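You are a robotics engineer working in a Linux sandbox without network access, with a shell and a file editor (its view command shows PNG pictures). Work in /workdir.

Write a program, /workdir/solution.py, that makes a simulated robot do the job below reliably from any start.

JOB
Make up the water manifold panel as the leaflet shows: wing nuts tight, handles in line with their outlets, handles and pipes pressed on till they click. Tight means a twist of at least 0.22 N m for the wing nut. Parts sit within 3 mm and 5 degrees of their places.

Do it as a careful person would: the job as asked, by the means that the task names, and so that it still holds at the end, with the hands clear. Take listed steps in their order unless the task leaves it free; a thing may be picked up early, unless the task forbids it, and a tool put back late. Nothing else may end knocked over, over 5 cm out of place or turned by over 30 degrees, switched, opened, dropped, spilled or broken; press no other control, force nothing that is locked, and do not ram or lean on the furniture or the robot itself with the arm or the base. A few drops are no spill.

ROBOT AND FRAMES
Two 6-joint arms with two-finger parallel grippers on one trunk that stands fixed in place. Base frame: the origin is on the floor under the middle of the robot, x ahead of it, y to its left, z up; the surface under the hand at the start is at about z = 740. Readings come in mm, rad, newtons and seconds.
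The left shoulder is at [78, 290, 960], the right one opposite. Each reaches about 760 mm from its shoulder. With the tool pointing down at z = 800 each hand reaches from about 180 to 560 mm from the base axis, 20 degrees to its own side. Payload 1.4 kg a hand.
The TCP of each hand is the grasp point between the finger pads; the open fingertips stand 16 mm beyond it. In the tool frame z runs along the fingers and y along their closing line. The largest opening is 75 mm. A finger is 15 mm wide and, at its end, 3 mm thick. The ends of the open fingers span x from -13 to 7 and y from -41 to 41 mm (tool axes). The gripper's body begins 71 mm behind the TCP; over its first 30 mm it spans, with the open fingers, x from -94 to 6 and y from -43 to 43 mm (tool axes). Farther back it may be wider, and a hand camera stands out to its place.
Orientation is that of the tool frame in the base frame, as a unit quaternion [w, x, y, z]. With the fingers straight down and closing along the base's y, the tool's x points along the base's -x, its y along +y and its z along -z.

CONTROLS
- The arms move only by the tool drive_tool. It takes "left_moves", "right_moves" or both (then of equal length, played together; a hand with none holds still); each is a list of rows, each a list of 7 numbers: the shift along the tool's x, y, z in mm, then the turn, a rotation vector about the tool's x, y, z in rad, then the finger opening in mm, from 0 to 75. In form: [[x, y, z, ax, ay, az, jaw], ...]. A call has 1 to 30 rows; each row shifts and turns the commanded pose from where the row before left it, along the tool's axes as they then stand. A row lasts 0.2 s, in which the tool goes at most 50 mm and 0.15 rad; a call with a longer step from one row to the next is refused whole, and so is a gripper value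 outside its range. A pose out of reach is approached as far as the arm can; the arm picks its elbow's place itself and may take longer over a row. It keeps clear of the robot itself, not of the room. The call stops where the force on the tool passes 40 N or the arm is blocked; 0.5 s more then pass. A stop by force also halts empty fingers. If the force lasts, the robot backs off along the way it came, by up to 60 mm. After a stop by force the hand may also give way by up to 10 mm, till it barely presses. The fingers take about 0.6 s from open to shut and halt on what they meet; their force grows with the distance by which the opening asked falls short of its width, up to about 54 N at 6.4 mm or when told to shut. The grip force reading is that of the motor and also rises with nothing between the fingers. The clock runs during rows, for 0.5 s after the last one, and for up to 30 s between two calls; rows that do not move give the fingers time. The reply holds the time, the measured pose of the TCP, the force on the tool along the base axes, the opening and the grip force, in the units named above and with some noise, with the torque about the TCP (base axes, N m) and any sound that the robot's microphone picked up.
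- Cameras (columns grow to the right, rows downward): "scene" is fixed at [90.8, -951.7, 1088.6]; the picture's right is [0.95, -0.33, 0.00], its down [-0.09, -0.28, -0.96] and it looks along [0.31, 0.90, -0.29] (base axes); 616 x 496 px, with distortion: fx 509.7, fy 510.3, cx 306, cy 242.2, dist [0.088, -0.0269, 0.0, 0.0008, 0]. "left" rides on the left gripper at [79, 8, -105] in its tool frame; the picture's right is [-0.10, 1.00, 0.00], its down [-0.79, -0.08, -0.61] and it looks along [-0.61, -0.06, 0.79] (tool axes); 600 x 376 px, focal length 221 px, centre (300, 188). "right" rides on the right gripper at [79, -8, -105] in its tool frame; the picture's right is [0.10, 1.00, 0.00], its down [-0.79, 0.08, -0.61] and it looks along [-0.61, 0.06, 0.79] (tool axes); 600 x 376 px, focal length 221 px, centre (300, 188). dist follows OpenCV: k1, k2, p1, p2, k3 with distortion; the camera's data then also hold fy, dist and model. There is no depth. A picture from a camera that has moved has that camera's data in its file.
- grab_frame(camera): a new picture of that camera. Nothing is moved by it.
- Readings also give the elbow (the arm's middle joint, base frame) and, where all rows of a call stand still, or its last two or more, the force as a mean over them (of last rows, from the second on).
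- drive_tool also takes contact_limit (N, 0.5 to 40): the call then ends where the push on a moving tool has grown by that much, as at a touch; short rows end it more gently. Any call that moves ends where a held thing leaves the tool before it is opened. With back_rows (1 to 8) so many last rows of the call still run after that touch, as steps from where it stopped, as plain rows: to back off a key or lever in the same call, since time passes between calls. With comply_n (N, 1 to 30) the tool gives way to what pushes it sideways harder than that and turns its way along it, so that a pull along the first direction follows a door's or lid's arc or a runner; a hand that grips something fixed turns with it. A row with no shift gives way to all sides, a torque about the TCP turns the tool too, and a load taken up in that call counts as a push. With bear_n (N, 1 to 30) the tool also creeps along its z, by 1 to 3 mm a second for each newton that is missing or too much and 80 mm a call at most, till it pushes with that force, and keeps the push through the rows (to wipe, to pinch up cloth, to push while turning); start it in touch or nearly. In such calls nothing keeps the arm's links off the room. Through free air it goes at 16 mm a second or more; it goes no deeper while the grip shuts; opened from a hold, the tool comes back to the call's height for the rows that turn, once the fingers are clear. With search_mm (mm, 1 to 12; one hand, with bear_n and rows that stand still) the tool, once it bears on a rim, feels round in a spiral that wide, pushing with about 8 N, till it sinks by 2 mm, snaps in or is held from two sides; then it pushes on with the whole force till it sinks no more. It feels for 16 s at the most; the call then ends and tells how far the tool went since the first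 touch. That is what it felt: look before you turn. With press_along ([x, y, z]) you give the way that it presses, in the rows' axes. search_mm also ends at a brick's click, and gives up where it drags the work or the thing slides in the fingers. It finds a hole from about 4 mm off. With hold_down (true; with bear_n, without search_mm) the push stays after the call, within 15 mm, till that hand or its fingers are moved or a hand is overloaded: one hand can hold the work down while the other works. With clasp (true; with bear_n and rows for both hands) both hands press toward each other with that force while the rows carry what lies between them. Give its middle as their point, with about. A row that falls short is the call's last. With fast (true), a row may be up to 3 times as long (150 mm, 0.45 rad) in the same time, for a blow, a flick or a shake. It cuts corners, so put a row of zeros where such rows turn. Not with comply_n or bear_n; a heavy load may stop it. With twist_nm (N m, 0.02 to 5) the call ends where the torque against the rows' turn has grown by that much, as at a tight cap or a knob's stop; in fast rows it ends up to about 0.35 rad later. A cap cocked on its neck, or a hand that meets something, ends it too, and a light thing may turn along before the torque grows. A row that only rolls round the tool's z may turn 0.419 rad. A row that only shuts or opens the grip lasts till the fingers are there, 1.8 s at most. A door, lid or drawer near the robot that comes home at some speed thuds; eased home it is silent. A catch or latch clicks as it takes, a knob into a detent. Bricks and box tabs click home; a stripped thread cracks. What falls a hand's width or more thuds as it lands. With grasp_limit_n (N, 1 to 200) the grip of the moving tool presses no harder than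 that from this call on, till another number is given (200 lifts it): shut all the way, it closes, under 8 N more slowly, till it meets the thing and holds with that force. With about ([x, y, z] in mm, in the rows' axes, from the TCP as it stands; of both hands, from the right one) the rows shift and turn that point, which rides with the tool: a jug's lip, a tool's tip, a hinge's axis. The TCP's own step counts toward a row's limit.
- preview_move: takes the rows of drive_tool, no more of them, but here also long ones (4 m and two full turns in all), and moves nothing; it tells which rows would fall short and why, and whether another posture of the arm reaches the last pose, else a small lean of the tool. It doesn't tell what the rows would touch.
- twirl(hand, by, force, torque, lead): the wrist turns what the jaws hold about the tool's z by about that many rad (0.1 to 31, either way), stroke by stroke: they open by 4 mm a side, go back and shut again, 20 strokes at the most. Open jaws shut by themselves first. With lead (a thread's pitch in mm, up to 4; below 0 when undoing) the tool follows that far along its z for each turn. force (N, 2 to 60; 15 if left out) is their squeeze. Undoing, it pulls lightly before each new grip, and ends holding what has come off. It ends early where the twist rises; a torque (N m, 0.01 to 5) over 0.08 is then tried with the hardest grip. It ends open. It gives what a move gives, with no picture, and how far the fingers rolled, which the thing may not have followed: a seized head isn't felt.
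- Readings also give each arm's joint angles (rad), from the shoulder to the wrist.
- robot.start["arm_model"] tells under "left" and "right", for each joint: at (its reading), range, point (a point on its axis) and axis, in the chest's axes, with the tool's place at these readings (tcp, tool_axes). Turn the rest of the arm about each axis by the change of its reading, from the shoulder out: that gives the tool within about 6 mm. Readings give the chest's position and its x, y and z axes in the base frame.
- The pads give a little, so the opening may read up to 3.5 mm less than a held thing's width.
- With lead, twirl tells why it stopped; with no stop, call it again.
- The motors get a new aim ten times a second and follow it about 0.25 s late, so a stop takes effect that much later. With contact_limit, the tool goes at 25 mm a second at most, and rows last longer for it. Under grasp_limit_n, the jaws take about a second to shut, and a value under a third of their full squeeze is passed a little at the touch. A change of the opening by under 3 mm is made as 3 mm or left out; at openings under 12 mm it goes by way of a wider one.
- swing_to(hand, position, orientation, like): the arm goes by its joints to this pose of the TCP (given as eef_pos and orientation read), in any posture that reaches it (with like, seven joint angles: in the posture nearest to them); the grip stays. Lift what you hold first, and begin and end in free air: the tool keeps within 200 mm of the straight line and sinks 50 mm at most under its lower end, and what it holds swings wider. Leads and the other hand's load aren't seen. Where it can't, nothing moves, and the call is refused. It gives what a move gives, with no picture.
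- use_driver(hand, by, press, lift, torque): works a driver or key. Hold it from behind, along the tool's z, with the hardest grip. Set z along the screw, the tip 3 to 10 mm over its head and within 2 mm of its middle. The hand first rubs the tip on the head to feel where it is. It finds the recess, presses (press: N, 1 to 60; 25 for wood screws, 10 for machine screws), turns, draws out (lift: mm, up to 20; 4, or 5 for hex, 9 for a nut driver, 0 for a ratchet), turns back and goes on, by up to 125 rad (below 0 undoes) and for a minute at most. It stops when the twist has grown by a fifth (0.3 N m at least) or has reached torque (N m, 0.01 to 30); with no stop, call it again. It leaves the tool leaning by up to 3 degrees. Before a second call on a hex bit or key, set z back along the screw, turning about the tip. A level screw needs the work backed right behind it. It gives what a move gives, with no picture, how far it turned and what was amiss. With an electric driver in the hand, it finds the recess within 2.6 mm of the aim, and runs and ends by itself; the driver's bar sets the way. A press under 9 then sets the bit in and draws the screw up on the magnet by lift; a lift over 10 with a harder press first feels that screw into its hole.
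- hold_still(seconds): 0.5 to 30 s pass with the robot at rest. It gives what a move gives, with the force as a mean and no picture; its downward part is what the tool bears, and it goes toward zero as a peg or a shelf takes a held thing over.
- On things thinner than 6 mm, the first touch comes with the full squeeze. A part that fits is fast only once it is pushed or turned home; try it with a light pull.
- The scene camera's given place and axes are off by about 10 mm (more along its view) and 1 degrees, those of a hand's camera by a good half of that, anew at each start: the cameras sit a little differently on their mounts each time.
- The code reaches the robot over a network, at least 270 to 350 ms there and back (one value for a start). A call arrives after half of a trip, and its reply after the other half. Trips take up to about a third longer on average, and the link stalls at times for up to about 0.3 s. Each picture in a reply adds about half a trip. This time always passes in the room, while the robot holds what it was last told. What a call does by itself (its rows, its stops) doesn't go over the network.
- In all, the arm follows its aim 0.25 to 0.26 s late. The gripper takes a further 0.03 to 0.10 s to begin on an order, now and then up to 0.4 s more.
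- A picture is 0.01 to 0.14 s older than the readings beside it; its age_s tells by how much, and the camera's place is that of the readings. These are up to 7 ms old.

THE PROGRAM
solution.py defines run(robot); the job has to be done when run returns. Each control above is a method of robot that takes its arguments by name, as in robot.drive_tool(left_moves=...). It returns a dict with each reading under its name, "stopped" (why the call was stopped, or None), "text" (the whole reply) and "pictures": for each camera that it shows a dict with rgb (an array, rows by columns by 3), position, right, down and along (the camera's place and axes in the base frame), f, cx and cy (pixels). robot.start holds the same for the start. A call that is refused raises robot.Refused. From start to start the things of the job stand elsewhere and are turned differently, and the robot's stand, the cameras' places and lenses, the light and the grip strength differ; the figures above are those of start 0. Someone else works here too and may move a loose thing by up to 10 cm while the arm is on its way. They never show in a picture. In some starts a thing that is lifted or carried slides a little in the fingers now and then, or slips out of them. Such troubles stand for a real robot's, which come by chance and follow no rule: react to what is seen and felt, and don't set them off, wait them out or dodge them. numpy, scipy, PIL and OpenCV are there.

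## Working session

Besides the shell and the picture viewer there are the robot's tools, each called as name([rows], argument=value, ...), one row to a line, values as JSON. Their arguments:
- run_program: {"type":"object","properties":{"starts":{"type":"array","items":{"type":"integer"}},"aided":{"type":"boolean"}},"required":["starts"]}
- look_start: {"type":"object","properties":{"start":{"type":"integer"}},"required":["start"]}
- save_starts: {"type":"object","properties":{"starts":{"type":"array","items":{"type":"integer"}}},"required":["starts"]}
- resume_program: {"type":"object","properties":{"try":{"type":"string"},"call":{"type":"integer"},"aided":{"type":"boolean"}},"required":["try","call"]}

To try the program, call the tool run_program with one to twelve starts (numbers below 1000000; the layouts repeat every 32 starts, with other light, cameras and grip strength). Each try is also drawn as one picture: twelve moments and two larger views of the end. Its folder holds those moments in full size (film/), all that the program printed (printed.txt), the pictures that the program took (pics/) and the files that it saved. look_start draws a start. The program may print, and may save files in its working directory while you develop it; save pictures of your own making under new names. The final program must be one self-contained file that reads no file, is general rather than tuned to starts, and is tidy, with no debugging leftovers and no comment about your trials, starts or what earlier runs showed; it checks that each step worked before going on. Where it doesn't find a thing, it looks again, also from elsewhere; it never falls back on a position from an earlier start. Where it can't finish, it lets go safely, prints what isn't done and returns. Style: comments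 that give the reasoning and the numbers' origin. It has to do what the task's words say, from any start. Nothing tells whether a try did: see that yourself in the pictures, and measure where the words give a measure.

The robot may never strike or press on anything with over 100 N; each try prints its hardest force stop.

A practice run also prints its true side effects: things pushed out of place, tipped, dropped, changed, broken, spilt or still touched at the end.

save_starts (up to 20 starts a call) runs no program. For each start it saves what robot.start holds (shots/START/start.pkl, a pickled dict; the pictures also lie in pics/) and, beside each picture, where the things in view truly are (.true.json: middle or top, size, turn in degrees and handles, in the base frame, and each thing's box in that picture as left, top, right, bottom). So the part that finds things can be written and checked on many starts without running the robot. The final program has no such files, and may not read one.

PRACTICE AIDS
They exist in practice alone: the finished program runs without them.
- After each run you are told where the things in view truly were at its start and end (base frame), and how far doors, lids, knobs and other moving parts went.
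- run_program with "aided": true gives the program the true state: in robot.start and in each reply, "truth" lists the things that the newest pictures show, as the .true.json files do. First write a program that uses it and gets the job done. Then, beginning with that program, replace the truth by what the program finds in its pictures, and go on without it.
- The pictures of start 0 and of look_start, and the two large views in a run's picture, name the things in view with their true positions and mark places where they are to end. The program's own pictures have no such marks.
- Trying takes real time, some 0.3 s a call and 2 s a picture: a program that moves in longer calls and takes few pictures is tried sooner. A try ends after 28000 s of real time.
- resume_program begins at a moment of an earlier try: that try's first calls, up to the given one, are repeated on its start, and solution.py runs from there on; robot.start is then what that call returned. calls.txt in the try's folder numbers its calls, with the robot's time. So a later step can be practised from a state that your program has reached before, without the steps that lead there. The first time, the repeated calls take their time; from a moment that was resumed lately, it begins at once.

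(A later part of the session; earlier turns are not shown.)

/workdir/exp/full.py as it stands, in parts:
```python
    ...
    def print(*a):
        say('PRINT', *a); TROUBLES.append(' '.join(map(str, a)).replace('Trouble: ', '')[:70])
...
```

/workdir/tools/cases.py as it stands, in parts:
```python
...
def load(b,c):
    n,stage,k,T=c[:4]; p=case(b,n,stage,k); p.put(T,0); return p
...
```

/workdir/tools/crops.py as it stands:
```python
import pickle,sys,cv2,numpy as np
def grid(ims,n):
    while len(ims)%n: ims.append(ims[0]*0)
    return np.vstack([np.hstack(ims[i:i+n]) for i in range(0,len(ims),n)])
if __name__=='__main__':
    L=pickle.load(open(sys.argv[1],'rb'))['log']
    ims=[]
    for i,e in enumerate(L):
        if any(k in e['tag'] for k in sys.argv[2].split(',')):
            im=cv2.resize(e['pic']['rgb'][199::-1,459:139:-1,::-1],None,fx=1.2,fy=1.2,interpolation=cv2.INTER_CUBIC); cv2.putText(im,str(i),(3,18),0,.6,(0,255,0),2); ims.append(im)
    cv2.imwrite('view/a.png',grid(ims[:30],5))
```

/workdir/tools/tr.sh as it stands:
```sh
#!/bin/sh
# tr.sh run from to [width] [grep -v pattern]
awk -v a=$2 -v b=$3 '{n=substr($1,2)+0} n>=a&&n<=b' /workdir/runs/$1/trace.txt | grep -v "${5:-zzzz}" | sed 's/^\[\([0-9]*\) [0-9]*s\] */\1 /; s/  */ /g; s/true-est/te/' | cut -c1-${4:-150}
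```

```bash
cd /workdir; grep -E "STEP|PRINT|ROUTE|SHOVE| grip |stopped" runs/027_start24/trace.txt | grep -v "STEP park" | cut -c1-170 | head -90
```

```text
[0 10s] STEP <lambda> tray
[83 158s] STEP fit_manifold hot manifold
[95 187s] ROUTE hot manifold [ 572. -428.  780.] tilt 0 cost 2.3 right w 30.4 d 8 lean [14. 14.] goal 0 [ 566. -205.  797.] 1s
[102 199s]  grip [-1.6  1.2 -2.   0.1  0.2  0.1] 29.9
[123 250s] STEP fit_manifold cold manifold
[123 257s] ROUTE cold manifold [582.  19. 781.] tilt 0 cost 3.5 right w 30.4 d 8 lean [22. 22.] goal 0 [ 506. -203.  797.] 1s
[130 269s]  grip [-0.2  0.1  0.8  0.2 -0.1  0. ] 29.7
[153 344s] STEP fit_bar clamp bar
[153 345s] ROUTE clamp bar [ 376. -457.  760.] tilt 179 cost 1.8 right w 16 d 8.0 lean [1. 0.] goal 1 [ 533. -295.  812.] 1s
[160 356s]  grip [-0.1  0.3  0.6 -0.1 -0.1  0. ] 15.5
[183 401s] STEP fit_bar clamp bar
[183 403s] ROUTE clamp bar [482. 130. 759.] tilt 179 cost 5.7 right w 16 d 11.0 lean [28. 30.] goal 0 [ 538. -111.  812.] 2s
[190 413s]  grip [ 1.1  1.4  1.4  0.2 -0.6  0.2] 15.1
[221 481s] STEP fit_nut wing nut
[221 482s] ROUTE wing nut [417. 129. 762.] tilt 91 cost 8.5 left w 37.6 d 10.5 lean [31. 60.] goal 3 [ 538. -111.  830.] 1s
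[230 498s]  grip [-0.3  0.4  2.   0.2 -0.1  0.1] 36.5
[319 699s]     14 {'twist_nm': 0.45} [536.8, -91.1, 853.3] F [1.7, -0.7, 0.3] M [-0.15, 0.19, -0.08] o 36.5 stopped in row 14 (right hand): the torque grew by the amount 
[511 1202s] STEP fit_nut wing nut
[511 1204s] ROUTE wing nut [ 458. -575.  763.] tilt 90 cost 8.9 right w 37.6 d 10.5 lean [41. 50.] goal 11 [ 533. -295.  830.] 3s
[518 1217s]  grip [-1.9  1.4 -1.5  0.2  0.3 -0.1] 9.7
[518 1217s] PRINT Trouble: the grip on the wing nut reads 9.7 mm
[518 1217s] STEP fit_nut wing nut
[527 1240s] ROUTE wing nut [ 452. -576.  762.] tilt 90 cost 17.6 right w 37.6 d 10.5 lean [37. 60.] goal 11 [ 533. -296.  830.] 3s
[534 1257s]  grip [-4.8  2.8  1.3  0.8  1.   0.2] 0.0
[534 1257s] PRINT Trouble: the grip on the wing nut reads 0.0 mm
[534 1257s] STEP fit_nut wing nut
[550 1286s] ROUTE wing nut [ 470. -557.  761.] tilt 90 cost 16.6 right w 37.6 d 12.5 lean [40. 50.] goal 11 [ 532. -297.  830.] 2s
[557 1298s]  grip [-1.   0.8  0.2  0.1  0.1 -0. ] 0.0
[557 1298s] PRINT Trouble: the grip on the wing nut reads 0.0 mm
[557 1298s] STEP fit_nut wing nut
[565 1311s] ROUTE wing nut [ 483. -562.  761.] tilt 90 cost 13.1 right w 37.6 d 10.5 lean [49. 40.] goal 11 [ 531. -298.  830.] 3s
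[572 1331s]  grip [ 2.2  9.9  0.9  2.6 -1.   0.9] 0.0
[572 1331s] PRINT Trouble: the grip on the wing nut reads 0.0 mm
[572 1331s] STEP fit_nut wing nut
[581 1357s] ROUTE wing nut [ 482. -562.  761.] tilt 90 cost 13.7 right w 37.6 d 8.0 lean [38. 50.] goal 8 [ 531. -298.  830.] 2s
[588 1369s]  grip [ 0.  -0.6  1.2 -0.3 -0.2 -0.1] 8.6
[588 1369s] PRINT Trouble: the grip on the wing nut reads 8.6 mm
[588 1369s] STEP fit_nut wing nut
[596 1384s] ROUTE wing nut [ 486. -569.  763.] tilt 90 cost 16.7 right w 37.6 d 10.5 lean [5. 0.] goal None [ 431. -396.  762.] 3s
[604 1399s]  grip [ 0.  -0.3  1.5 -0.2 -0.1 -0.1] 36.2
[614 1424s] ROUTE wing nut [ 425. -404.  762.] tilt 90 cost 10.6 right w 37.6 d 8.0 lean [40. 50.] goal 8 [ 528. -300.  830.] 2s
[621 1442s]  grip [-0.6 -0.1  1.7 -0.  -0.1  0.1] 36.5
[805 2072s] STEP fit_handle red handle
[805 2073s] ROUTE red handle [ 350. -160.  749.] tilt 1 cost 2.9 right w 16.0 d 10 lean [19. 20.] goal 0 [ 597. -261.  811.] 1s
[812 2084s]  grip [-1.4 -1.1  0.1 -0.   0.3 -0.1] 14.9
[840 2179s] STEP fit_handle red handle
[840 2182s] ROUTE red handle [ 345. -301.  748.] tilt 87 cost 13.7 right w 39.6 d 12 lean [27. 42.] goal None [ 423. -406.  758.] 3s
[847 2197s]  grip [ 0.5  0.1  1.8 -0.3 -0.4 -0. ] 14.8
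[847 2197s] PRINT Trouble: the grip on the red handle reads 14.8 mm
[847 2197s] STEP fit_handle red handle
[974 2552s] ROUTE red handle [ 340. -556.  749.] tilt 1 cost 10.2 right w 39.6 d 12 lean [20. 20.] goal None [ 425. -408.  755.] 2s
[983 2570s]  grip [-0.6  0.4  0.7 -0.1  0.1 -0.1] 39.2
[992 2588s] ROUTE red handle [ 424. -409.  763.] tilt 0 cost 3.5 right w 16.0 d 10 lean [30. 30.] goal 0 [ 598. -214.  811.] 1s
[999 2602s]  grip [ 0.4 -0.4 -0.3 -0.1 -0.1 -0.1] 14.9
[1031 2701s] STEP fit_handle blue handle
[1031 2702s] ROUTE blue handle [442. 161. 763.] tilt 3 cost 5.9 right w 16.0 d 12 lean [17. 10.] goal 0 [ 462. -258.  811.] 1s
[1038 2714s]  grip [-1.5 -1.1 -2.5 -0.1  0.3  0.1] 14.9
[1090 2964s] PRINT Trouble: the blue handle has not clicked
[1090 2964s] STEP fit_handle blue handle
[1090 2965s] ROUTE blue handle [373. -74. 762.] tilt 0 cost 0.8 right w 16.0 d 7 lean [0. 0.] goal 0 [ 466. -208.  811.] 1s
[1097 2976s]  grip [-1.5 -1.6 -1.9 -0.1  0.3  0.1] 14.9
[1122 3077s] STEP fit_handle blue handle
[1122 3078s] ROUTE blue handle [423. -14. 762.] tilt 1 cost 1.3 right w 16.0 d 10 lean [11. 10.] goal 0 [ 467. -157.  811.] 1s
[1129 3087s]  grip [-2.2 -0.3 -0.4 -0.2  0.   0.2] 14.9
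[1158 3192s] STEP fit_handle red handle
[1264 3426s] PRINT Trouble: I do not find a red handle
[1264 3426s] STEP fit_handle blue handle
[1265 3428s] ROUTE blue handle [ 463. -259.  821.] tilt 1 cost 0.8 right w 16.0 d 7 lean [1. 0.] goal 0 [ 463. -259.  811.] 1s
[1272 3440s]  grip [ 1.3  0.1  0.4 -0.1 -0.3  0. ] 14.9
[1295 3527s] STEP fit_handle red handle
[1397 3804s] PRINT Trouble: I do not find a red handle
[1397 3804s] STEP fit_handle red handle
[1510 4157s] PRINT Trouble: I do not find a red handle
[1510 4158s] STEP fit_handle red handle
[1613 4463s] PRINT Trouble: I do not find a red handle
[1613 4464s] STEP fit_handle red handle
[1726 4822s] PRINT Trouble: I do not find a red handle
[1726 4822s] STEP fit_handle red handle
[1841 5192s] PRINT Trouble: I do not find a red handle
[1841 5192s] STEP fit_handle red handle
[1955 5566s] PRINT Trouble: I do not find a red handle
[1955 5567s] PRINT calls 1955 secs 5567 cpu 1151
```

```bash
cd /workdir; sh tools/tr.sh 027_start24 838 870 200; python3 - <<'E'
import pickle
L=pickle.load(open('/workdir/runs/027_start24/log.pkl','rb'))
for c in L['calls']:
    if 843<=c[0]<=858:
        r=c[3]; t=[x for x in r.get('truth') or [] if 'red valve' in x['name']]
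        print(c[0],c[1],r.get('time'),r.get('right_eef_pos'),r.get('right_opening'),r.get('right_force'),r.get('heard'),[(x['centre'],x['yaw'],x['tilt']) for x in t if abs(x['centre'][1]+290)<80] if c[1]=='grab_frame' else '')
E
```

```text
840 look 159 r pan 0.67 redhan 0.61 te [-0.7 -0.5 -0.5] yaw 0 tilt 0
840 MARK 08
840 STEP fit_handle red handle
840 ROUTE red handle [ 345. -301. 748.] tilt 87 cost 13.7 right w 39.6 d 12 lean [27. 42.] goal None [ 423. -406. 758.] 3s
843 look 160 r pan 0.85 redhan 0.94 te [-0.2 1.5 -0. ] yaw 42 tilt 87
844 settle r [-0.7 -1.2 0.4 -0.1 -0. -0.1] lead [ 2. 3. -3. -0. -2. 1.]
845 look 161 r pan 0.85 redhan 0.91 te [-0.3 1.5 -0. ] yaw 42 tilt 87
846 settle r [ 0.5 0.1 1.8 -0.3 -0.4 -0. ] lead [-4. 4. -1. -0. -8. -4.]
847 grip [ 0.5 0.1 1.8 -0.3 -0.4 -0. ] 14.8
847 PRINT Trouble: the grip on the red handle reads 14.8 mm
847 STEP fit_handle red handle
850 10 {} [332.4, -265.0, 786.0] F [0.55, -0.81, -3.97] M [0.07, -0.02, 0.07] o 26.6 ['heard: thud, thud']
853 look 162 r pan 0.86 redhan 0.11 clabar 0.40 
856 look 163 r pan 0.93 redhan 0.11 
856 search red handle [ 344. -301. 748.] -> [ 374. -318. 765.] tilt 146 0.00
856 search red handle [669. -18. 761.] -> [698. -26. 766.] tilt 0 0.16
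856 search red handle [714. 8. 747.] -> [742. 4. 749.] tilt 0 0.14
856 search red handle [ 573. -131. 821.] -> [ 559. -133. 818.] tilt 25 0.31
856 search red handle [ 602. -208. 819.] -> [ 592. -229. 819.] tilt 87 0.29
856 search red handle [ 595. -160. 819.] -> [ 610. -180. 805.] tilt 0 0.27
859 look 164 r pan 0.84 
859 search red handle [669. -18. 761.] -> [659. -16. 762.] tilt 180 0.00
859 search red handle [687. -63. 761.] -> [713. -54. 742.] tilt 20 0.11
859 search red handle [ 591. -164. 819.] -> [ 594. -185. 811.] tilt 87 0.32
859 search red handle [ 572. -131. 821.] -> [ 564. -121. 812.] tilt 28 0.41
859 search red handle [ 602. -208. 819.] -> [ 598. -228. 804.] tilt 20 0.26
862 look 165 r pan 0.85 
865 look 166 r pan 0.83 blupip 0.44 
865 search red handle [ 564. -121. 812.] -> [ 558. -136. 846.] tilt 99 0.30
868 look 167 r pan 0.76 clabar 0.42 
868 search red handle [ 561. -127. 823.] -> [ 557. -145. 835.] tilt 90 0.31
868 search red handle [586. -96. 779.] -> [ 562. -132. 832.] tilt 0 0.06
868 search red handle [ 644. -142. 785.] -> [ 629. -128. 787.] tilt 145 0.21
843 grab_frame None None None None None [([606.0, -239.0, 820.0], 90.0, 0), ([356.0, -288.0, 748.0], -48.0, 87)]
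844 drive_tool 1961.3 [334.5, -273.1, 769.5] 46.1 [0.7, 1.8, 1.6] None 
845 grab_frame None None None None None [([606.0, -239.0, 820.0], 90.0, 0), ([356.0, -288.0, 748.0], -48.0, 87)]
846 drive_tool 1964.7 [341.3, -277.8, 755.7] 45.9 [-3.5, -1.6, 5.8] None 
847 drive_tool 1966.5 [344.9, -279.0, 758.1] 14.8 [-0.6, 0.3, 6.8] None 
848 drive_tool 1968.5 [345.3, -278.7, 758.5] 14.8 [-2.1, -0.9, 5.4] None 
849 drive_tool 1970.1 [345.7, -278.5, 758.7] 26.6 [-1.2, -0.2, 1.4] None 
850 drive_tool 1972.9 [332.4, -265.0, 786.0] 26.6 [1.2, -0.6, -4.1] thud, thud 
851 swing_to 1974.2 [332.2, -265.0, 785.7] 26.6 [0.4, 0.5, -1.3] None 
852 drive_tool 1977.5 [338.5, -244.1, 814.6] 26.6 [2.1, 1.0, -3.5] None 
853 grab_frame None None None None None [([606.0, -239.0, 820.0], 90.0, 0)]
854 swing_to 1980.3 [338.4, -242.9, 814.9] 26.6 [-1.0, -0.3, -0.2] None 
855 drive_tool 1984.2 [326.9, -252.2, 814.8] 26.6 [-1.7, -0.2, 0.7] None 
856 grab_frame None None None None None [([606.0, -239.0, 820.0], 90.0, 0)]
857 swing_to 1991.2 [325.2, -251.2, 814.9] 26.6 [2.4, 2.4, -0.9] None 
858 drive_tool 1994.8 [366.7, -323.3, 881.4] 26.6 [0.6, 0.6, -1.9] None 
```

```bash
cd /workdir; export OMP_NUM_THREADS=1; python3 tools/lg.py 027_start24 "[160,161,162]" "z=3,crop=(150,20,450,260),n=3"
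```

```text
(no output)
```

View /workdir/view/a.png

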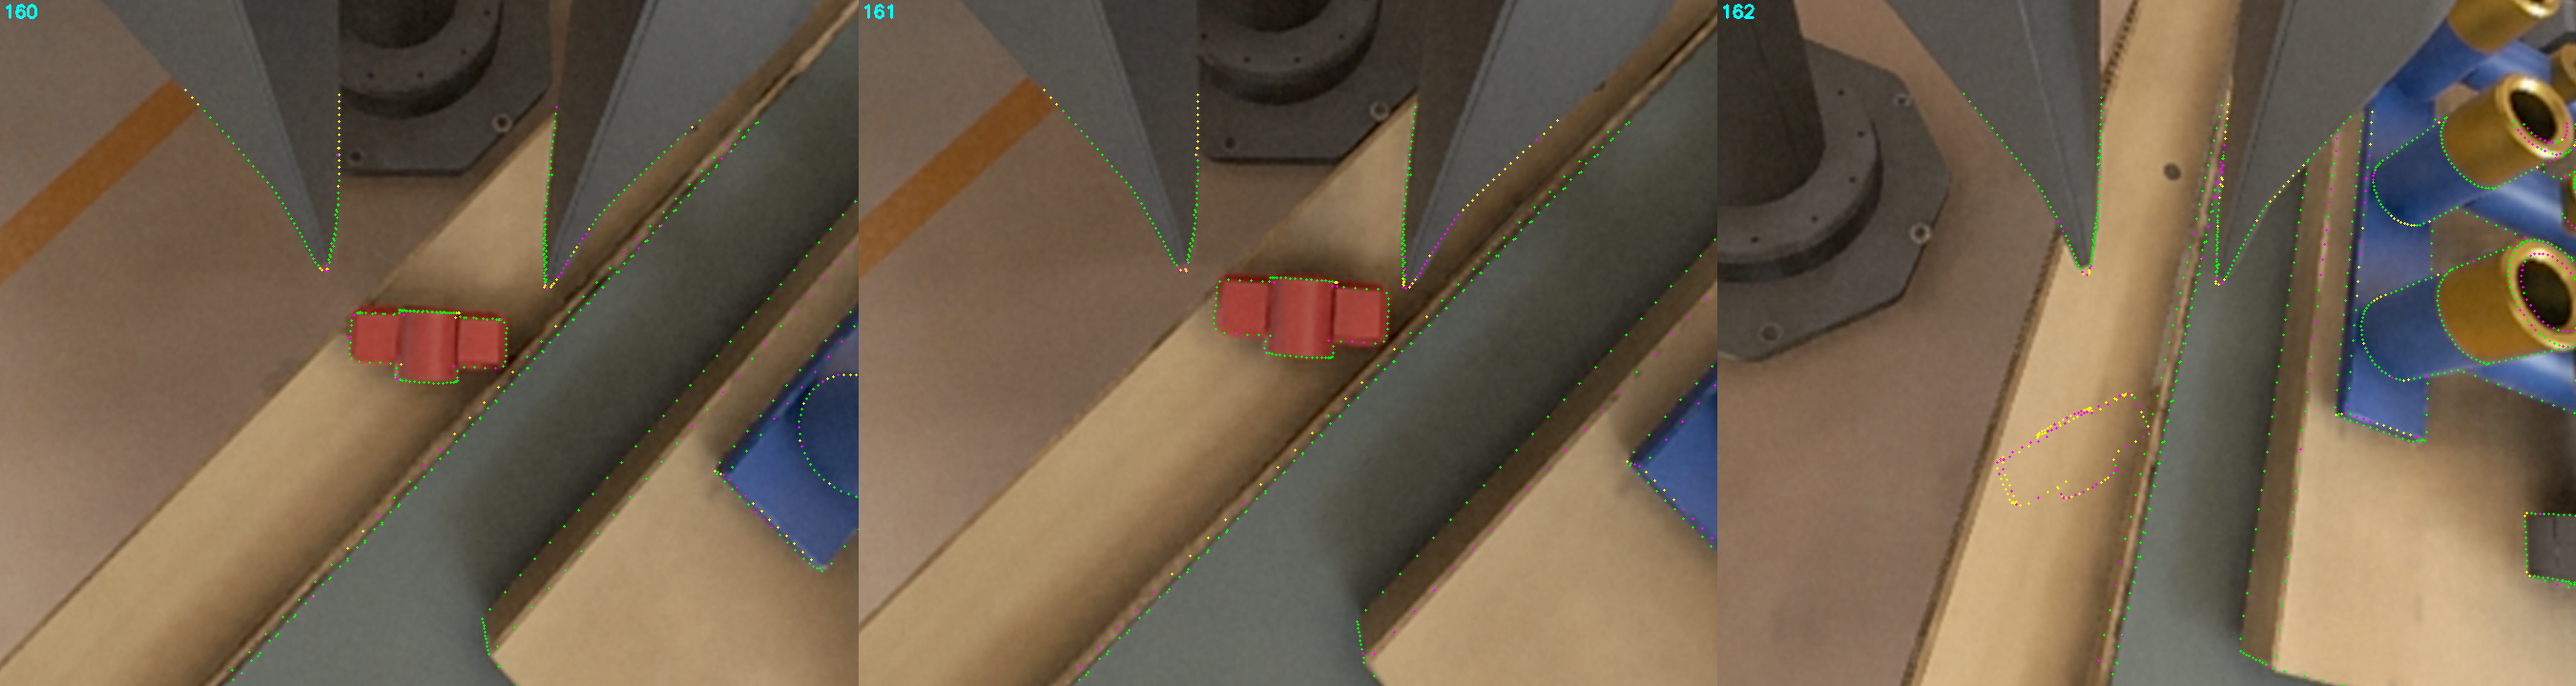

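```bash
cd /workdir; cat tools/grips.py; export OMP_NUM_THREADS=1; python3 tools/grips.py "nut" | tail -50
```

```text
import glob,re,sys,collections
rows=[]
for f in sorted(glob.glob('runs/0[2-9]*/trace.txt')):
    r=None
    for l in open(f):
        m=re.search(r'ROUTE (\w+ \w+) \[.*?\] tilt (\d+) cost (\S+) (\w+) w (\S+) d (\S+) lean \[ *(\S+)\. +(\S+)\.\]',l)
        if m: r=m.groups()
        m=re.search(r' grip \[(.*)\] (\S+)',l)
        if m and r: rows.append((r[0].split()[1],round(int(r[1])/90)*90,float(r[4]),float(r[5]),round(int(r[6])/10)*10,-4<float(m[2])-float(r[4])<2,f.split('/')[1])); r=None
c=collections.defaultdict(list)
for r in rows: c[r[:4]].append(r[4:])
for k in sorted(c):
    if k[0] in sys.argv[1]: print(k,'ok',sorted(l for l,o,_ in c[k] if o),'BAD',sorted(l for l,o,_ in c[k] if not o))
('nut', 0, 14.8, 11.0) ok [40] BAD []
('nut', 0, 37.6, 8.0) ok [0, 0, 0, 0, 10, 20, 30] BAD []
('nut', 0, 37.6, 10.5) ok [10] BAD []
('nut', 90, 37.6, 8.0) ok [20, 20, 20, 30, 40] BAD [30, 40]
('nut', 90, 37.6, 10.5) ok [0, 20, 20, 20, 30, 30, 30, 30, 30, 30, 30, 30] BAD [40, 40, 40, 50]
('nut', 90, 37.6, 12.5) ok [10, 30, 40, 40, 40, 40, 40] BAD [40, 40, 40, 40, 40, 40, 40, 40, 40, 40, 40, 40]
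('nut', 180, 37.6, 12.5) ok [40] BAD []
```

```bash
cd /workdir; export OMP_NUM_THREADS=1; python3 tools/grips.py "handle bar stub pipe manifold" | cut -c1-220; for s in 5 15 16; do echo == $s; grep -E "PRINT|SHOVE" runs/027_start$s/trace.txt | cut -c1-170; done
```

```text
('bar', 0, 16.0, 8.0) ok [0, 0, 0, 0] BAD []
('bar', 0, 16.0, 11.0) ok [0, 0, 10, 10, 10, 10, 20, 20, 20, 30, 30, 30] BAD []
('bar', 0, 16.0, 12.5) ok [30] BAD [20]
('bar', 180, 16.0, 8.0) ok [0, 0, 0, 0, 10, 20, 20] BAD []
('bar', 180, 16.0, 11.0) ok [0, 0, 0, 10, 10, 10, 10, 10, 10, 10, 20, 20, 20, 30, 30, 30, 30] BAD [20, 20, 20, 30]
('bar', 180, 16.0, 12.5) ok [30] BAD [20, 20]
('handle', 0, 16.0, 7.0) ok [0, 0, 0, 0, 0, 0, 0, 0, 0, 0, 0, 0, 0, 0, 0, 0, 0, 0, 0, 0, 0, 10, 10, 10, 10, 20, 20, 30, 30, 30, 30, 30, 40, 40, 40] BAD []
('handle', 0, 16.0, 10.0) ok [10, 10, 10, 10, 10, 10, 10, 10, 10, 10, 10, 10, 10, 10, 10, 10, 10, 10, 10, 20, 20, 20, 20, 20, 20, 20, 20, 30, 30, 30, 30, 30, 30, 30, 30, 30, 30, 30, 30, 30, 30, 30, 30, 30, 30, 40, 40, 40
('handle', 0, 16.0, 12.0) ok [20, 20, 20] BAD []
('handle', 0, 39.6, 7.0) ok [0, 10, 10, 20] BAD []
('handle', 0, 39.6, 10.0) ok [10] BAD []
('handle', 0, 39.6, 12.0) ok [20, 20, 40] BAD []
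('handle', 90, 17.0, 10.0) ok [10, 10, 30] BAD []
('handle', 90, 39.6, 7.0) ok [40, 40] BAD []
('handle', 90, 39.6, 10.0) ok [0, 0, 0, 10, 30, 30, 30] BAD [10]
('handle', 90, 39.6, 12.0) ok [0, 0, 20, 20, 40, 40] BAD [30]
('handle', 180, 16.0, 10.0) ok [10, 10] BAD []
('handle', 180, 39.6, 10.0) ok [30, 40] BAD []
('manifold', 0, 20.3, 8.0) ok [0, 0, 0, 0, 0, 0, 10, 10, 10, 10, 10, 10, 10, 10, 10, 10, 10, 30, 40] BAD []
('manifold', 0, 30.4, 8.0) ok [10, 10, 10, 10, 10, 10, 10, 10, 10, 10, 10, 10, 20, 20, 20, 20, 20, 20, 20, 20, 30, 40, 40] BAD []
('pipe', 0, 16.0, 0.0) ok [0, 0, 0, 0, 0, 0, 10, 10, 10, 10, 10, 20, 20, 20, 20, 20, 20, 20, 30, 30, 30, 30, 40, 40, 40, 40, 40, 40, 40, 40, 50, 60] BAD []
('pipe', 0, 16.0, 9.0) ok [0, 20, 20, 30, 30, 40, 40, 40, 40, 40, 50, 50, 50] BAD []
== 5
[178 442s] PRINT Trouble: I find no way to grip the clamp bar and put it in place
[216 533s] SHOVE clamp bar [ 485. -563.  760.]
[224 573s] SHOVED [ 423. -555.  760.]
[224 573s] PRINT Trouble: I find no way to grip the clamp bar and put it in place
[233 587s] PRINT Trouble: the clamp bar lies otherwise than I planned for
[240 610s] PRINT Trouble: the grip on the clamp bar reads 0.0 mm
[249 639s] SHOVE clamp bar [ 457. -564.  760.]
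[258 680s] SHOVED [ 419. -554.  760.]
[258 680s] PRINT Trouble: I find no way to grip the clamp bar and put it in place
[1014 3023s] PRINT Trouble: the blue pipe has not clicked
[1173 3593s] PRINT Trouble: the blue pipe has not clicked
[1214 3778s] PRINT Trouble: the blue pipe has not clicked
[1259 3990s] PRINT Trouble: the blue pipe has not clicked
[1303 4205s] PRINT Trouble: the blue pipe has not clicked
[1343 4406s] PRINT The panel is made up.
[1343 4406s] PRINT calls 1343 secs 4406 cpu 436
== 15
[80 164s] PRINT Trouble: the hot manifold is not where I thought
[184 461s] PRINT Trouble: the clamp bar has turned in the fingers too far to be put in place
[277 701s] PRINT Trouble: the clamp bar has turned in the fingers too far to be put in place
[1135 3771s] PRINT Trouble: the blue handle does not go onto its seat
[1479 5606s] PRINT Trouble: the blue pipe has not clicked
[1517 5804s] PRINT The panel is made up.
[1517 5804s] PRINT calls 1517 secs 5804 cpu 405
== 16
[636 1784s] PRINT Trouble: the red handle is not where I thought
[1061 3092s] PRINT The panel is made up.
[1061 3092s] PRINT calls 1061 secs 3092 cpu 278
```

```bash
cd /workdir; sh tools/tr.sh 027_start5 975 1016 170 "  [0-9]* {}"; sh tools/tr.sh 027_start5 1138 1175 170 "  [0-9]* {}"
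```

```text
975 grip [-0.8 1. 0.2 -0.1 0.1 0.2] 15.0
977 look 212 r pan 0.86 redhan 0.34 blupip 0.82 te [ 0.8 -1.6 1.6] yaw -34 tilt 0
980 look 213 r pan 0.88 blupip 0.74 [ 1.6 -0.3 44.7] t0.7 y-0.7 te [3. 1.7 1.3] yaw 18 tilt 0
981 settle r [-1. -1.3 -2.4 -0.2 0.5 -0.1] lead [ 1. -3. 1. -7. -1. 0.]
982 look 214 r pan 0.79 blupip 0.84 [ 4.6 2.2 29.6] t5.0 y-0.7 te [ 2.3 1.4 -0.5] yaw 18 tilt 0
983 settle r [-1.6 0.3 -0.1 -0.3 0.3 -0.1] lead [ -3. 2. 2. -11. -7. -1.]
984 settle r [-1.3 -0.4 -0.8 -0.1 0.2 0.1] lead [-0. 2. -3. -3. 0. 2.]
985 settle r [-2. -1.4 -3.3 -0.3 0.5 -0.1] lead [ 1. 1. -8. -1. -2. 1.]
986 settle r [ 0.5 -0. 0.6 -0.1 -0.1 -0.1] lead [-1. 0. 2. -1. -4. 1.]
987 look 215 r pan 0.73 blupip 0.88 [-1.6 0.6 25.7] t0.1 y-1.5 te [ 2.7 2. -0.8] yaw 19 tilt 5
988 settle r [-1.5 -0.7 -4. -0.3 0.3 -0.1] lead [-1. -2. -8. 3. -3. 1.]
989 settle r [-2.5 -0.7 -3. -0.3 0.3 0. ] lead [ -1. 3. -12. 2. -3. 2.]
990 settle r [-2.9 -0.9 -3.5 -0.2 0.2 -0.1] lead [ -1. 5. -19. 9. -3. 0.]
991 settle r [ 0.4 -1. 1.2 -0.1 -0.3 -0.2] lead [ 1. 5. -5. 6. -3. 0.]
992 look 216 r pan 0.65 blupip 0.84 [-1.6 -0.2 26.5] t0.3 y-1.9 te [ 3.4 1.7 -0.5] yaw 20 tilt 6
993 settle r [-1.5 -0.6 -3. -0.1 0.4 -0.2] lead [-0. -1. -6. 0. -2. -2.]
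994 settle r [-0.2 -0.2 -1.5 -0.2 0.1 -0.2] lead [-1. -2. -1. 1. -4. -1.]
995 settle r [-1.7 0. -3.9 -0.2 0.5 -0.2] lead [-2. -3. -5. -1. -5. -3.]
996 settle r [-0.5 -0.4 -1.6 -0.1 0. -0.2] lead [-1. 1. -7. 6. -4. -1.]
997 look 217 r pan 0.68 clabar 0.43 blupip 0.88 [-0. -0.3 23.2] t0.2 y-1.5 te [ 3.2 1.8 -1.2] yaw 22 tilt 5
998 down [ 1.6 1.3 15.1] t0.1 y-0.2 push 0 F [-0.7, -1.0, 0.5] 
1000 look 218 r pan 0.57 bluhan 0.37 clabar 0.30 winnut 0.34 blupip 0.86 [ 1. 0.1 15.8] t0.2 y-0.1 te [ 2.4 2.3 -0.8] yaw 23 tilt 5
1001 press [ 1.6 -0.1 10.3] t0.4 y-0.1 push 0 F [-1.53, -0.42, 3.08] 
1002 press [1.4 0.1 9.2] t0.3 y-0.1 push 0 F [-0.21, -0.07, 8.69] 
1003 press [1. 0.5 9.1] t0.3 y-0.2 push 7 F [-3.25, -0.05, 9.81] 
1004 press [ 2.1 -1.3 7.5] t0.3 y0.1 push 14 F [-4.96, -1.47, 15.02] 
1005 press [ 1. -0.5 7.2] t0.2 y0.1 push 14 F [-5.21, -1.21, 17.04] 
1006 press [3.8 0.4 2. ] t0.9 y0.1 push 21 F [-3.84, -0.18, 23.58] 
1007 press [ 3.8 0.5 -1.7] t0.8 y0.1 push 21 F [-3.3, -0.39, 24.07] 
1008 press [ 3.5 -0.1 -4.9] t0.7 y0.3 push 21 F [-4.33, -0.91, 25.61] 
1009 press [ 1.7 -0.9 -7.1] t0.4 y0.2 push 21 F [-3.03, -0.48, 24.53] 
1010 press [ 1.5 -0.7 -10.3] t0.5 y0.2 push 21 F [-3.59, -0.54, 24.46] 
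1014 look 219 r pan 0.55 blupip 0.95 clabar 0.35 te [ 0.3 1.6 -0.2] yaw 31 tilt 0
1014 PRINT Trouble: the blue pipe has not clicked
1014 STEP fit_pipe red pipe
1015 ROUTE red pipe [ 504. -524. 799.] tilt 0 cost 1.4 right w 16 d 0 lean [0. 0.] goal 2 [ 411. -246. 809.] 1s
1139 look 247 r pan 0.74 blupip 0.91 clabar 0.39 te [ 0.4 2. -0.2] yaw 31 tilt 0
1140 settle r [-2.8 -1.2 -3.1 -0.2 0.3 0.3] lead [ 1. 5. -18. 6. 2. 5.]
1141 look 248 r pan 0.62 blupip 0.93 clabar 0.40 te [ 0.9 2.2 -0.2] yaw 31 tilt 0
1142 settle r [-1.9 -1. -2.2 -0.2 0.3 0.1] lead [ 0. 3. -10. 1. 1. 2.]
1143 grip [-1.9 -1. -2.2 -0.2 0.3 0.1] 15.0
1145 look 249 r pan 0.81 blupip 0.82 te [1.2 1.9 0.6] yaw 31 tilt 1
1148 look 250 r pan 0.81 blupip 0.81 [-0.7 0.3 38.7] t0.1 y-0.2 te [1.8 1.4 0.2] yaw 35 tilt 1
1149 settle r [-1.2 -1.3 -2.5 -0.2 0.4 0. ] lead [ 1. -1. -3. -3. 0. 2.]
1150 look 251 r pan 0.76 blupip 0.83 [ 0.8 1. 29.2] t0.5 y-0.4 te [1.7 1.6 0.7] yaw 35 tilt 1
1151 settle r [ 0.2 -0.5 0.7 -0.1 0. -0.1] lead [ 0. -0. 4. -5. -2. 1.]
1152 look 252 r pan 0.78 blupip 0.81 [-1.8 0.7 27.1] t0.1 y-0.7 te [1.9 2.1 0.9] yaw 36 tilt 0
1153 settle r [-1.8 -2.1 -1.6 -0.2 0.4 -0.1] lead [ 2. 3. -7. -5. -0. 2.]
1154 settle r [-1.1 -1.6 -2. -0.2 0.3 -0.1] lead [ 1. -0. -4. -2. -1. 2.]
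1155 settle r [-1.1 -1.1 -0.3 -0. 0.1 -0.1] lead [ 1. 5. -8. 1. -1. -1.]
1156 settle r [-0.5 -0.2 -2.2 -0.2 0.2 -0.2] lead [-1. -2. -2. 1. -3. -2.]
1157 look 253 r pan 0.66 clabar 0.44 blupip 0.77 [ 0.4 0.7 22. ] t0.4 y-0.9 te [2.1 1.9 0. ] yaw 36 tilt 1
1158 down [-1.3 0.7 15.1] t0.3 y-0.2 push 0 F [-2.5, -0.2, -0.6] 
1159 look 254 r pan 0.68 blupip 0.78 [-2.2 -0.8 15.5] t0.4 y-0.5 te [2. 2.3 0.5] yaw 37 tilt 0
1160 press [-1.6 -0.1 9.3] t0.6 y-0.4 push 0 F [4.66, 1.95, 1.39] 
1161 press [-1.1 -1.2 7.2] t0.6 y-0.3 push 0 F [2.99, 1.05, 1.94] 
1162 press [-1.6 -0.5 2.4] t0.2 y-0.3 push 7 F [-5.8, -1.57, 0.19] 
1163 press [-1. -1.1 0.2] t0.1 y-0.3 push 7 F [-1.44, -0.33, 4.26] 
1164 press [-1.5 -1.2 -0.6] t0.2 y-0.3 push 7 F [2.27, 0.68, 8.22] 
1165 press [-1. -0.2 -1.7] t0.4 y-0.2 push 14 F [-0.04, 0.46, 15.55] 
1166 press [-1.2 -0.3 -2.1] t0.5 y-0.3 push 14 F [-0.19, 0.25, 17.03] 
1167 press [ 1.4 -0.1 -5.1] t0.5 y-0.3 push 21 F [-4.83, -1.38, 21.9] 
1168 press [ 2. -0.2 -7.1] t0.6 y-0.3 push 21 F [-3.22, -0.76, 24.64] 
1169 press [ 2. -0.3 -8.4] t0.6 y-0.2 push 21 F [-3.14, -0.82, 24.98] 
1173 look 255 r pan 0.54 blupip 0.94 clabar 0.29 te [-0.7 0.9 -0.3] yaw 37 tilt 0
1173 PRINT Trouble: the blue pipe has not clicked
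1173 STEP fit_pipe blue pipe
1175 ROUTE blue pipe [ 618. -126. 855.] tilt 1 cost 5.4 right w 16 d 0 lean [41. 40.] goal 0 [ 617. -126. 809.] 3s
```

```bash
cd /workdir; for s in 5 15 16 24; do echo == $s; grep -E "ROUTE.*(pipe|handle)|press|not clicked" runs/027_start$s/trace.txt | python3 -c "
import sys,re,math
out=''
for l in sys.stdin:
    m=re.search(r'ROUTE (\w)\w+ (\w)\w+ .* (\w)\w+ w (\S+) d (\S+) lean \[ *(\S+)\. +(\S+)\.\] goal (\S+)',l)
    if m: head='%s%s %s w%s d%s l%s:'%(m[1],m[2],m[3],m[4][:2],m[5],m[7]); first=True; continue
    m=re.search(r'press \[(.*?)\].*push (\d+) F \[(.*)\] *(\w*)',l)
    if m:
        if first: out+='\n'+head; first=False
        z=float(m[1].split()[2]); f=float(m[3].split(',')[2])
        if f>12 or m[4]: out+=' %.0f/%.0f%s'%(z,f,'*' if m[4] else '')
    elif 'not cl' in l: out+=' FAIL'
print(out)
"; done; python3 - <<'E'
import pickle
for s in 5,15,16,24:
    L=pickle.load(open('/workdir/runs/027_start%d/log.pkl'%s,'rb'))
    print(s,[ (h,max(c[3].get(h+'_grasp_force',0) for c in L['calls'])) for h in ('left','right')])
E
```

```text
== 5

bh r w16 d10 l20: -0/16 -0/17 -1/21*
bh r w16 d10 l20: 1/15 0/22 -4/27*
bh r w16 d12 l20: 0/17 -2/22*
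rh r w16 d7 l0: 0/16 0/18 -0/21*
rh r w16 d10 l10: 2/15 0/20*
rh r w16 d7 l0: 1/17 -1/21*
bp r w16 d0 l50: -0/16 -0/16 -4/22 -5/23 -6/23 -7/23 -10/28*
bp r w16 d0 l60: -2/14*
bp r w16 d9 l40: 8/15 7/17 2/24 -2/24 -5/26 -7/25 -10/24 FAIL
rp r w16 d0 l0: -1/16 -2/21*
rp r w16 d0 l20: 0/14 0/18*
rp r w16 d0 l40: -1/17 -2/19*
bp r w16 d0 l40: -2/16 -2/17 -5/22 -7/25 -8/25 FAIL
bp r w16 d0 l40: -1/15 -1/17 -5/23 -6/25 -8/24 -10/25 FAIL
bp r w16 d0 l40: -2/15 -2/17 -5/22 -7/25 -8/25 FAIL
bp r w16 d0 l40: -0/14 -1/18 -4/23 -8/24 -11/25 FAIL
bp r w16 d0 l40: -1/17 -1/17 -4/22 -6/24 -5/25 -11/25*
== 15

rh r w16 d10 l30: -0/17 -3/23*
rh r w16 d10 l30: -1/16*
rh r w16 d10 l40: -0/14 -2/22 -4/24 -5/24*
bh r w16 d10 l10: 0/17 -1/22*
bh r w16 d10 l10: -1/17 -3/22*
bh r w16 d10 l10: -1/15 -1/16 -2/23*
rp r w16 d0 l40: -2/14*
rp r w16 d9 l40: -2/16*
rp r w16 d9 l50: -0/13 -1/16 -3/21 -4/23 -10/25*
bp l w16 d9 l30: -2/14 -2/19 -3/24 -3/25 -8/27*
bp l w16 d9 l40: -2/14 -2/16 -6/21*
bp l w16 d9 l50: 8/13 6/14 6/16 3/19 2/22 2/23 -4/25 -6/30 -7/30 -9/32 FAIL
bp r w16 d0 l10: -3/13 -3/16 -4/22*
== 16

rh r w16 d7 l0: 3/14 3/23 2/28*
rh r w16 d10 l10: 1/16 0/22 -2/28*
bh r w16 d7 l0: 1/15 0/22*
bh r w16 d7 l0: 1/15 1/21*
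bh l w16 d7 l0: -0/13 -1/22*
rh r w16 d12 l20: -0/16 -1/21*
rp r w16 d0 l10: -2/14*
rp r w16 d0 l20: -0/14 -0/21 -2/25*
rp r w16 d9 l20: -2/13 -2/19*
bp l w16 d0 l0: -1/14 -2/23 -4/25 -6/27*
bp l w16 d0 l0: -3/16 -4/21*
bp l w16 d0 l10: -1/13 -2/21*
== 24

rh r w16 d10 l20: -1/15 -1/17 -3/23 -3/23 -7/27*
rh r w16 d10 l30: -0/16 -4/22*
bh r w16 d12 l10: 2/15 2/23 1/28 -2/31 -4/33 -5/35 FAIL
bh r w16 d7 l0: 1/15 0/22 -2/27*
bh r w16 d10 l10: 0/17 -2/22*
bh r w16 d7 l0: -1/15 -2/23 -4/26*
5 [('left', 55.6), ('right', 56.3)]
15 [('left', 57.3), ('right', 57.1)]
16 [('left', 52.6), ('right', 52.9)]
24 [('left', 53.1), ('right', 53.8)]
```

```bash
cd /workdir; sh tools/tr.sh 027_start15 160 330 150 "  [0-9]* {}" | grep -v search | head -90
```

```text
162 look 44 l pan 0.79 colman 0.42 bluhan 0.38 clabar 0.77 [-4. -3.8 49.3] t0.8 y-0.9 te [-0.1 -0.3 -0.2] yaw -1 tilt 1
163 settle l [-0.3 -0.1 -0.7 -0.1 0.5 -0.1] lead [ 2. -5. 9. -8. 8. 2.]
164 look 45 l pan 0.81 colman 0.41 clabar 0.86 [-0.5 -0.1 35.5] t0.5 y-0.0 te [-0.7 0.1 0.6] yaw 0 tilt 1
165 settle l [-1.6 -0.3 -0.3 -0. 0.4 -0.1] lead [-0. -2. 5. -8. 6. 0.]
166 settle l [-2.6 1.5 -4.1 0.3 0.8 -0.2] lead [ 1. -3. -6. -5. 6. 2.]
167 settle l [-2.8 2. -4. 0.5 0.9 -0.1] lead [ 1. -4. -3. -9. 6. 1.]
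168 settle l [-3.6 2.6 -4.1 0.5 0.9 -0.1] lead [ 1. 2. -15. -4. 6. 1.]
169 look 46 l pan 0.77 colman 0.43 clabar 0.67 [-2.6 2.1 27.3] t0.7 y0.0 te [-0.8 -0.1 1.8] yaw 0 tilt 1
170 settle l [-2.4 0.7 -0.5 0.1 0.6 -0.3] lead [-0. 2. -3. -7. 7. 2.]
171 settle l [-0.6 -0.3 0.7 -0.1 0.4 -0.1] lead [ 1. -5. 15. -14. 6. -0.]
172 look 47 l pan 0.79 colman 0.40 clabar 0.85 [ 2.5 -0.5 31.9] t2.3 y-0.1 te [-3.5 0.5 2.2] yaw 0 tilt 1
173 settle l [-2.6 1.2 -3.9 0.2 0.8 -0.1] lead [ 1. -2. -7. -4. 7. 1.]
174 settle l [-3.9 2.5 -3.8 0.6 1. -0.2] lead [ 0. -2. -8. -11. 5. 2.]
175 settle l [-2.5 1.9 -3.1 0.3 0.8 0. ] lead [ 1. -2. -5. -8. 5. -1.]
176 settle l [-1.1 -1.2 0.3 -0.3 0.2 -0.3] lead [-1. 3. -4. 2. 8. 2.]
177 look 48 l pan 0.79 clabar 0.59 [-1.3 -0.7 29.8] t0.3 y-0.4 te [-4.9 0.5 4.3] yaw 0 tilt 1
178 down [-1. 0.1 21.5] t0.2 y-0.2 push 0 F [2.4, -2.6, -0.5] 
179 down [ 0.5 0.2 20.4] t0.4 y-0.1 push 0 F [-0.8, 1.9, 1.2] 
180 down [ 0.6 0.1 19.5] t0.4 y0.1 push 3 F [5.8, -6.9, 5.6] 
181 down [ 0.4 -0.1 19.2] t0.1 y0.1 push 3 F [2.1, -3.6, 3.5] 
182 down [-0.7 -0.2 15.5] t0.2 y-0.1 push 6 F [-8.3, 7.2, 1.1] 
184 look 49 l pan 0.81 colman 0.41 clabar 0.50 [-1.8 -4.5 23.9] t8.6 y-4.2 te [-3.5 4.2 1.3] yaw 0 tilt 8
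184 PRINT Trouble: the clamp bar has turned in the fingers too far to be put in place
184 STEP fit_bar clamp bar
188 settle l [-4.6 2.2 -1.9 0.5 0.9 0.1] lead [ -1. -1. -4. -15. -1. -3.]
193 look 50 l pan 0.77 clabar 1.00 te [ 0.3 -0.4 -0.1] yaw -25 tilt 0
196 look 51 l pan 0.76 blupip 0.41 
199 look 52 l pan 0.79 bluhan 0.10 winnut 0.29 
199 ROUTE clamp bar [ 445. -477. 760.] tilt 179 cost 2.0 right w 16 d 8.0 lean [1. 0.] goal 1 [ 537. -241. 812.] 1s
204 look 53 r clabar 0.87 te [ 1.6 -0.4 0.4] yaw -86 tilt 0
205 settle r [ 0.6 0.2 0.8 -0. -0.2 0.2] lead [-1. 2. 0. 1. 1. 2.]
206 look 54 r clabar 0.84 te [ 1.7 -0.4 0.5] yaw -86 tilt 0
207 settle r [-0.5 0.8 0.1 0. -0. 0.1] lead [-1. 2. -4. 2. 1. 1.]
208 grip [-0.5 0.8 0.1 0. -0. 0.1] 15.3
210 look 55 r clabar 0.97 te [ 1.8 -0.1 -0.2] yaw -87 tilt 0
213 look 56 r pan 0.82 clabar 0.76 [ 0.4 -0.4 52.1] t0.4 y-0.8 te [-0.1 0.4 -0. ] yaw -1 tilt 1
214 settle r [-1.2 -0.4 -0.7 -0. 0.3 0. ] lead [ 0. -1. -2. -3. -0. 0.]
215 look 57 r pan 0.81 redhan 0.42 clabar 0.82 [-1.8 -0.1 35.6] t0.2 y-0.1 te [-0. 0. -0.5] yaw 0 tilt 1
216 settle r [-1.5 -1.2 -2.6 -0.1 0.4 -0. ] lead [ 1. -2. -7. 1. -1. 1.]
217 settle r [-0.3 -0. -0.9 -0.1 0.1 0.1] lead [-1. -2. -0. 0. -2. 1.]
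218 look 58 r pan 0.83 redhan 0.41 clabar 0.81 [ 0.2 0. 30.3] t0.2 y-0.1 te [ 0. 0.9 -0.2] yaw 0 tilt 1
219 down [ 0.2 0.4 22.7] t0.2 y0.1 push 0 F [-6.3, -0.8, -1.7] 
220 down [ 0.2 -0.5 16.2] t0.1 y-0.1 push 0 F [3.2, -0.2, -2.3] 
221 look 59 r pan 0.83 redhan 0.40 clabar 0.86 [-0.2 -0.2 15.8] t0.1 y0.0 te [0.4 0.1 0.3] yaw 0 tilt 1
222 down [ 0.1 -0.3 2.1] t0.3 y0.1 push 0 F [10.0, 1.2, -3.3] 
223 down [ 0.3 -2.1 -0.6] t0.2 y-0.0 push 0 F [6.9, 1.1, 4.0] 
226 look 60 r pan 0.78 clabar 0.77 te [0.4 0.2 0.5] yaw 0 tilt 0
226 CHECK clamp bar [-0.1 -0.2 -0.4] t0.6 y0.1 te [0.4 0.2 0.5] yaw 0 tilt 0
226 MARK 04
226 STEP fit_bar clamp bar
226 ROUTE clamp bar [475. 82. 759.] tilt 179 cost 6.8 left w 16 d 11.0 lean [30. 30.] goal 0 [541. -57. 812.] 1s
231 look 61 l pan 0.75 blupip 0.41 clabar 1.00 te [-0.3 -0.7 0.4] yaw -25 tilt 0
232 settle l [-1.9 0.8 -0.1 0.2 0.2 -0. ] lead [-1. 4. -5. -4. -2. 0.]
233 look 62 l pan 0.76 blupip 0.41 clabar 0.99 te [-0.2 -0.6 0.3] yaw -25 tilt 0
234 settle l [-0.8 -0.5 0.8 0.2 0.1 -0.1] lead [-3. 3. 1. -7. -3. 1.]
235 grip [-0.8 -0.5 0.8 0.2 0.1 -0.1] 15.0
237 look 63 l pan 0.72 bluhan 0.44 clabar 0.97 te [-0.5 -0.5 -0. ] yaw -25 tilt 1
240 look 64 l pan 0.83 bluhan 0.41 clabar 0.78 [-1.4 -0.7 50.1] t0.8 y-0.4 te [0.1 0.6 0. ] yaw 0 tilt 1
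241 settle l [-4.2 2.8 -5.2 0.8 1.2 -0.2] lead [ -0. -4. -7. -13. 5. 2.]
242 look 65 l pan 0.78 colman 0.43 bluhan 0.40 clabar 0.81 [-5.8 1.8 29.3] t1.5 y-0.3 te [-0.6 0.1 0.8] yaw 0 tilt 2
243 settle l [-3.6 2.7 -3.1 0.4 0.9 -0.1] lead [ 1. 3. -14. -6. 7. 1.]
244 settle l [-3.2 1.4 -3.7 0.4 0.7 -0.1] lead [ -1. 0. -12. -2. 3. -0.]
245 settle l [-2.9 1.3 -3.1 0.3 0.7 -0.1] lead [ -0. 1. -10. -3. 5. 0.]
246 settle l [-2.3 1.4 -0.9 0.1 0.7 -0. ] lead [ 1. 2. -3. -9. 7. -0.]
247 look 66 l pan 0.79 colman 0.39 clabar 0.84 [-2.6 1.2 30. ] t0.5 y-0.0 te [-0.7 -0.3 1.1] yaw 0 tilt 0
248 settle l [-2.3 1.4 -3. 0.2 0.6 -0.1] lead [ 1. 1. -11. -0. 6. 1.]
249 settle l [-1.9 0.3 -1.3 0.2 0.5 -0. ] lead [-1. -3. 2. -8. 3. -1.]
250 settle l [-3.5 2.4 -4.1 0.5 0.9 0.1] lead [ 0. -2. -7. -10. 4. -2.]
251 settle l [-1.6 1. -1.7 0.2 0.6 -0. ] lead [ 1. -3. 3. -9. 5. -0.]
252 look 67 l pan 0.78 colman 0.43 clabar 0.86 [ 1.4 0.8 28.4] t1.3 y-0.1 te [-4.6 0.1 1.7] yaw 0 tilt 1
253 settle l [-1.7 -0.2 -1.2 0.1 0.4 -0.1] lead [-1. -3. 3. -7. 3. -1.]
254 settle l [-2.7 1.4 -3.6 0.4 0.8 -0.1] lead [ 0. -3. -5. -6. 5. 1.]
255 settle l [-2.7 2.2 -3.4 0.3 0.8 -0.1] lead [ 1. 1. -12. -3. 6. 2.]
256 settle l [-0.6 -0.4 0.4 -0.1 0.3 -0.1] lead [ 1. -3. 8. -8. 6. 1.]
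257 look 68 l pan 0.82 colman 0.45 clabar 0.87 [-0.2 -0.5 31.7] t0.9 y-0.2 te [-5. 0.4 2.4] yaw 0 tilt 0
258 down [ 0.3 -0.8 25.3] t0.1 y-0.1 push 0 F [-9.1, 8.9, -3.1] 
259 down [ 1.5 -1.1 23.9] t0.8 y0.1 push 0 F [4.2, -3.5, 2.9] 
260 down [ 0.8 -0.5 23.2] t0.2 y0.1 push 3 F [5.9, -5.8, 6.3] 
261 down [ 0.1 -0.6 21.7] t0.4 y-0.0 push 6 F [2.0, -3.7, 6.6] 
262 down [-0.1 -0.7 20.9] t0.3 y-0.0 push 6 F [-7.2, 6.9, 4.0] 
264 down [-0.2 -0.5 32.3] t0.3 y-0.1 push 0 F [-7.4, 7.0, -2.3] 
265 look 69 l pan 0.81 clabar 0.92 [-0.4 -0.9 33.6] t1.9 y-0.5 te [-4.6 0.8 2.5] yaw 0 tilt 1
266 settle l [-1.7 0.6 -0.9 0.1 0.6 -0.1] lead [ 1. -3. 4. -9. 6. 0.]
267 settle l [-1.3 0.9 -2.3 0.2 0.6 -0.2] lead [ 1. -5. 3. -7. 5. 3.]
268 settle l [-2. -1.3 0.6 -0.1 0.4 -0.2] lead [ -2. -4. 12. -12. 7. -0.]
269 settle l [-1.3 -0.2 0.2 -0. 0.3 -0.1] lead [-0. -0. 3. -6. 4. -0.]
270 down [-0.3 -1.7 24.6] t0.1 y-0.1 push 0 F [-9.9, 9.0, -2.8] 
271 down [-0.8 0.1 21.6] t0.1 y0.0 push 0 F [-8.6, 7.3, -1.6] 
272 down [-0.6 -1.7 21.4] t0.3 y-0.1 push 0 F [-1.0, 1.0, 2.4] 
273 down [-0.4 -1.5 20.8] t0.1 y-0.1 push 3 F [-6.0, 5.6, 1.8] 
```

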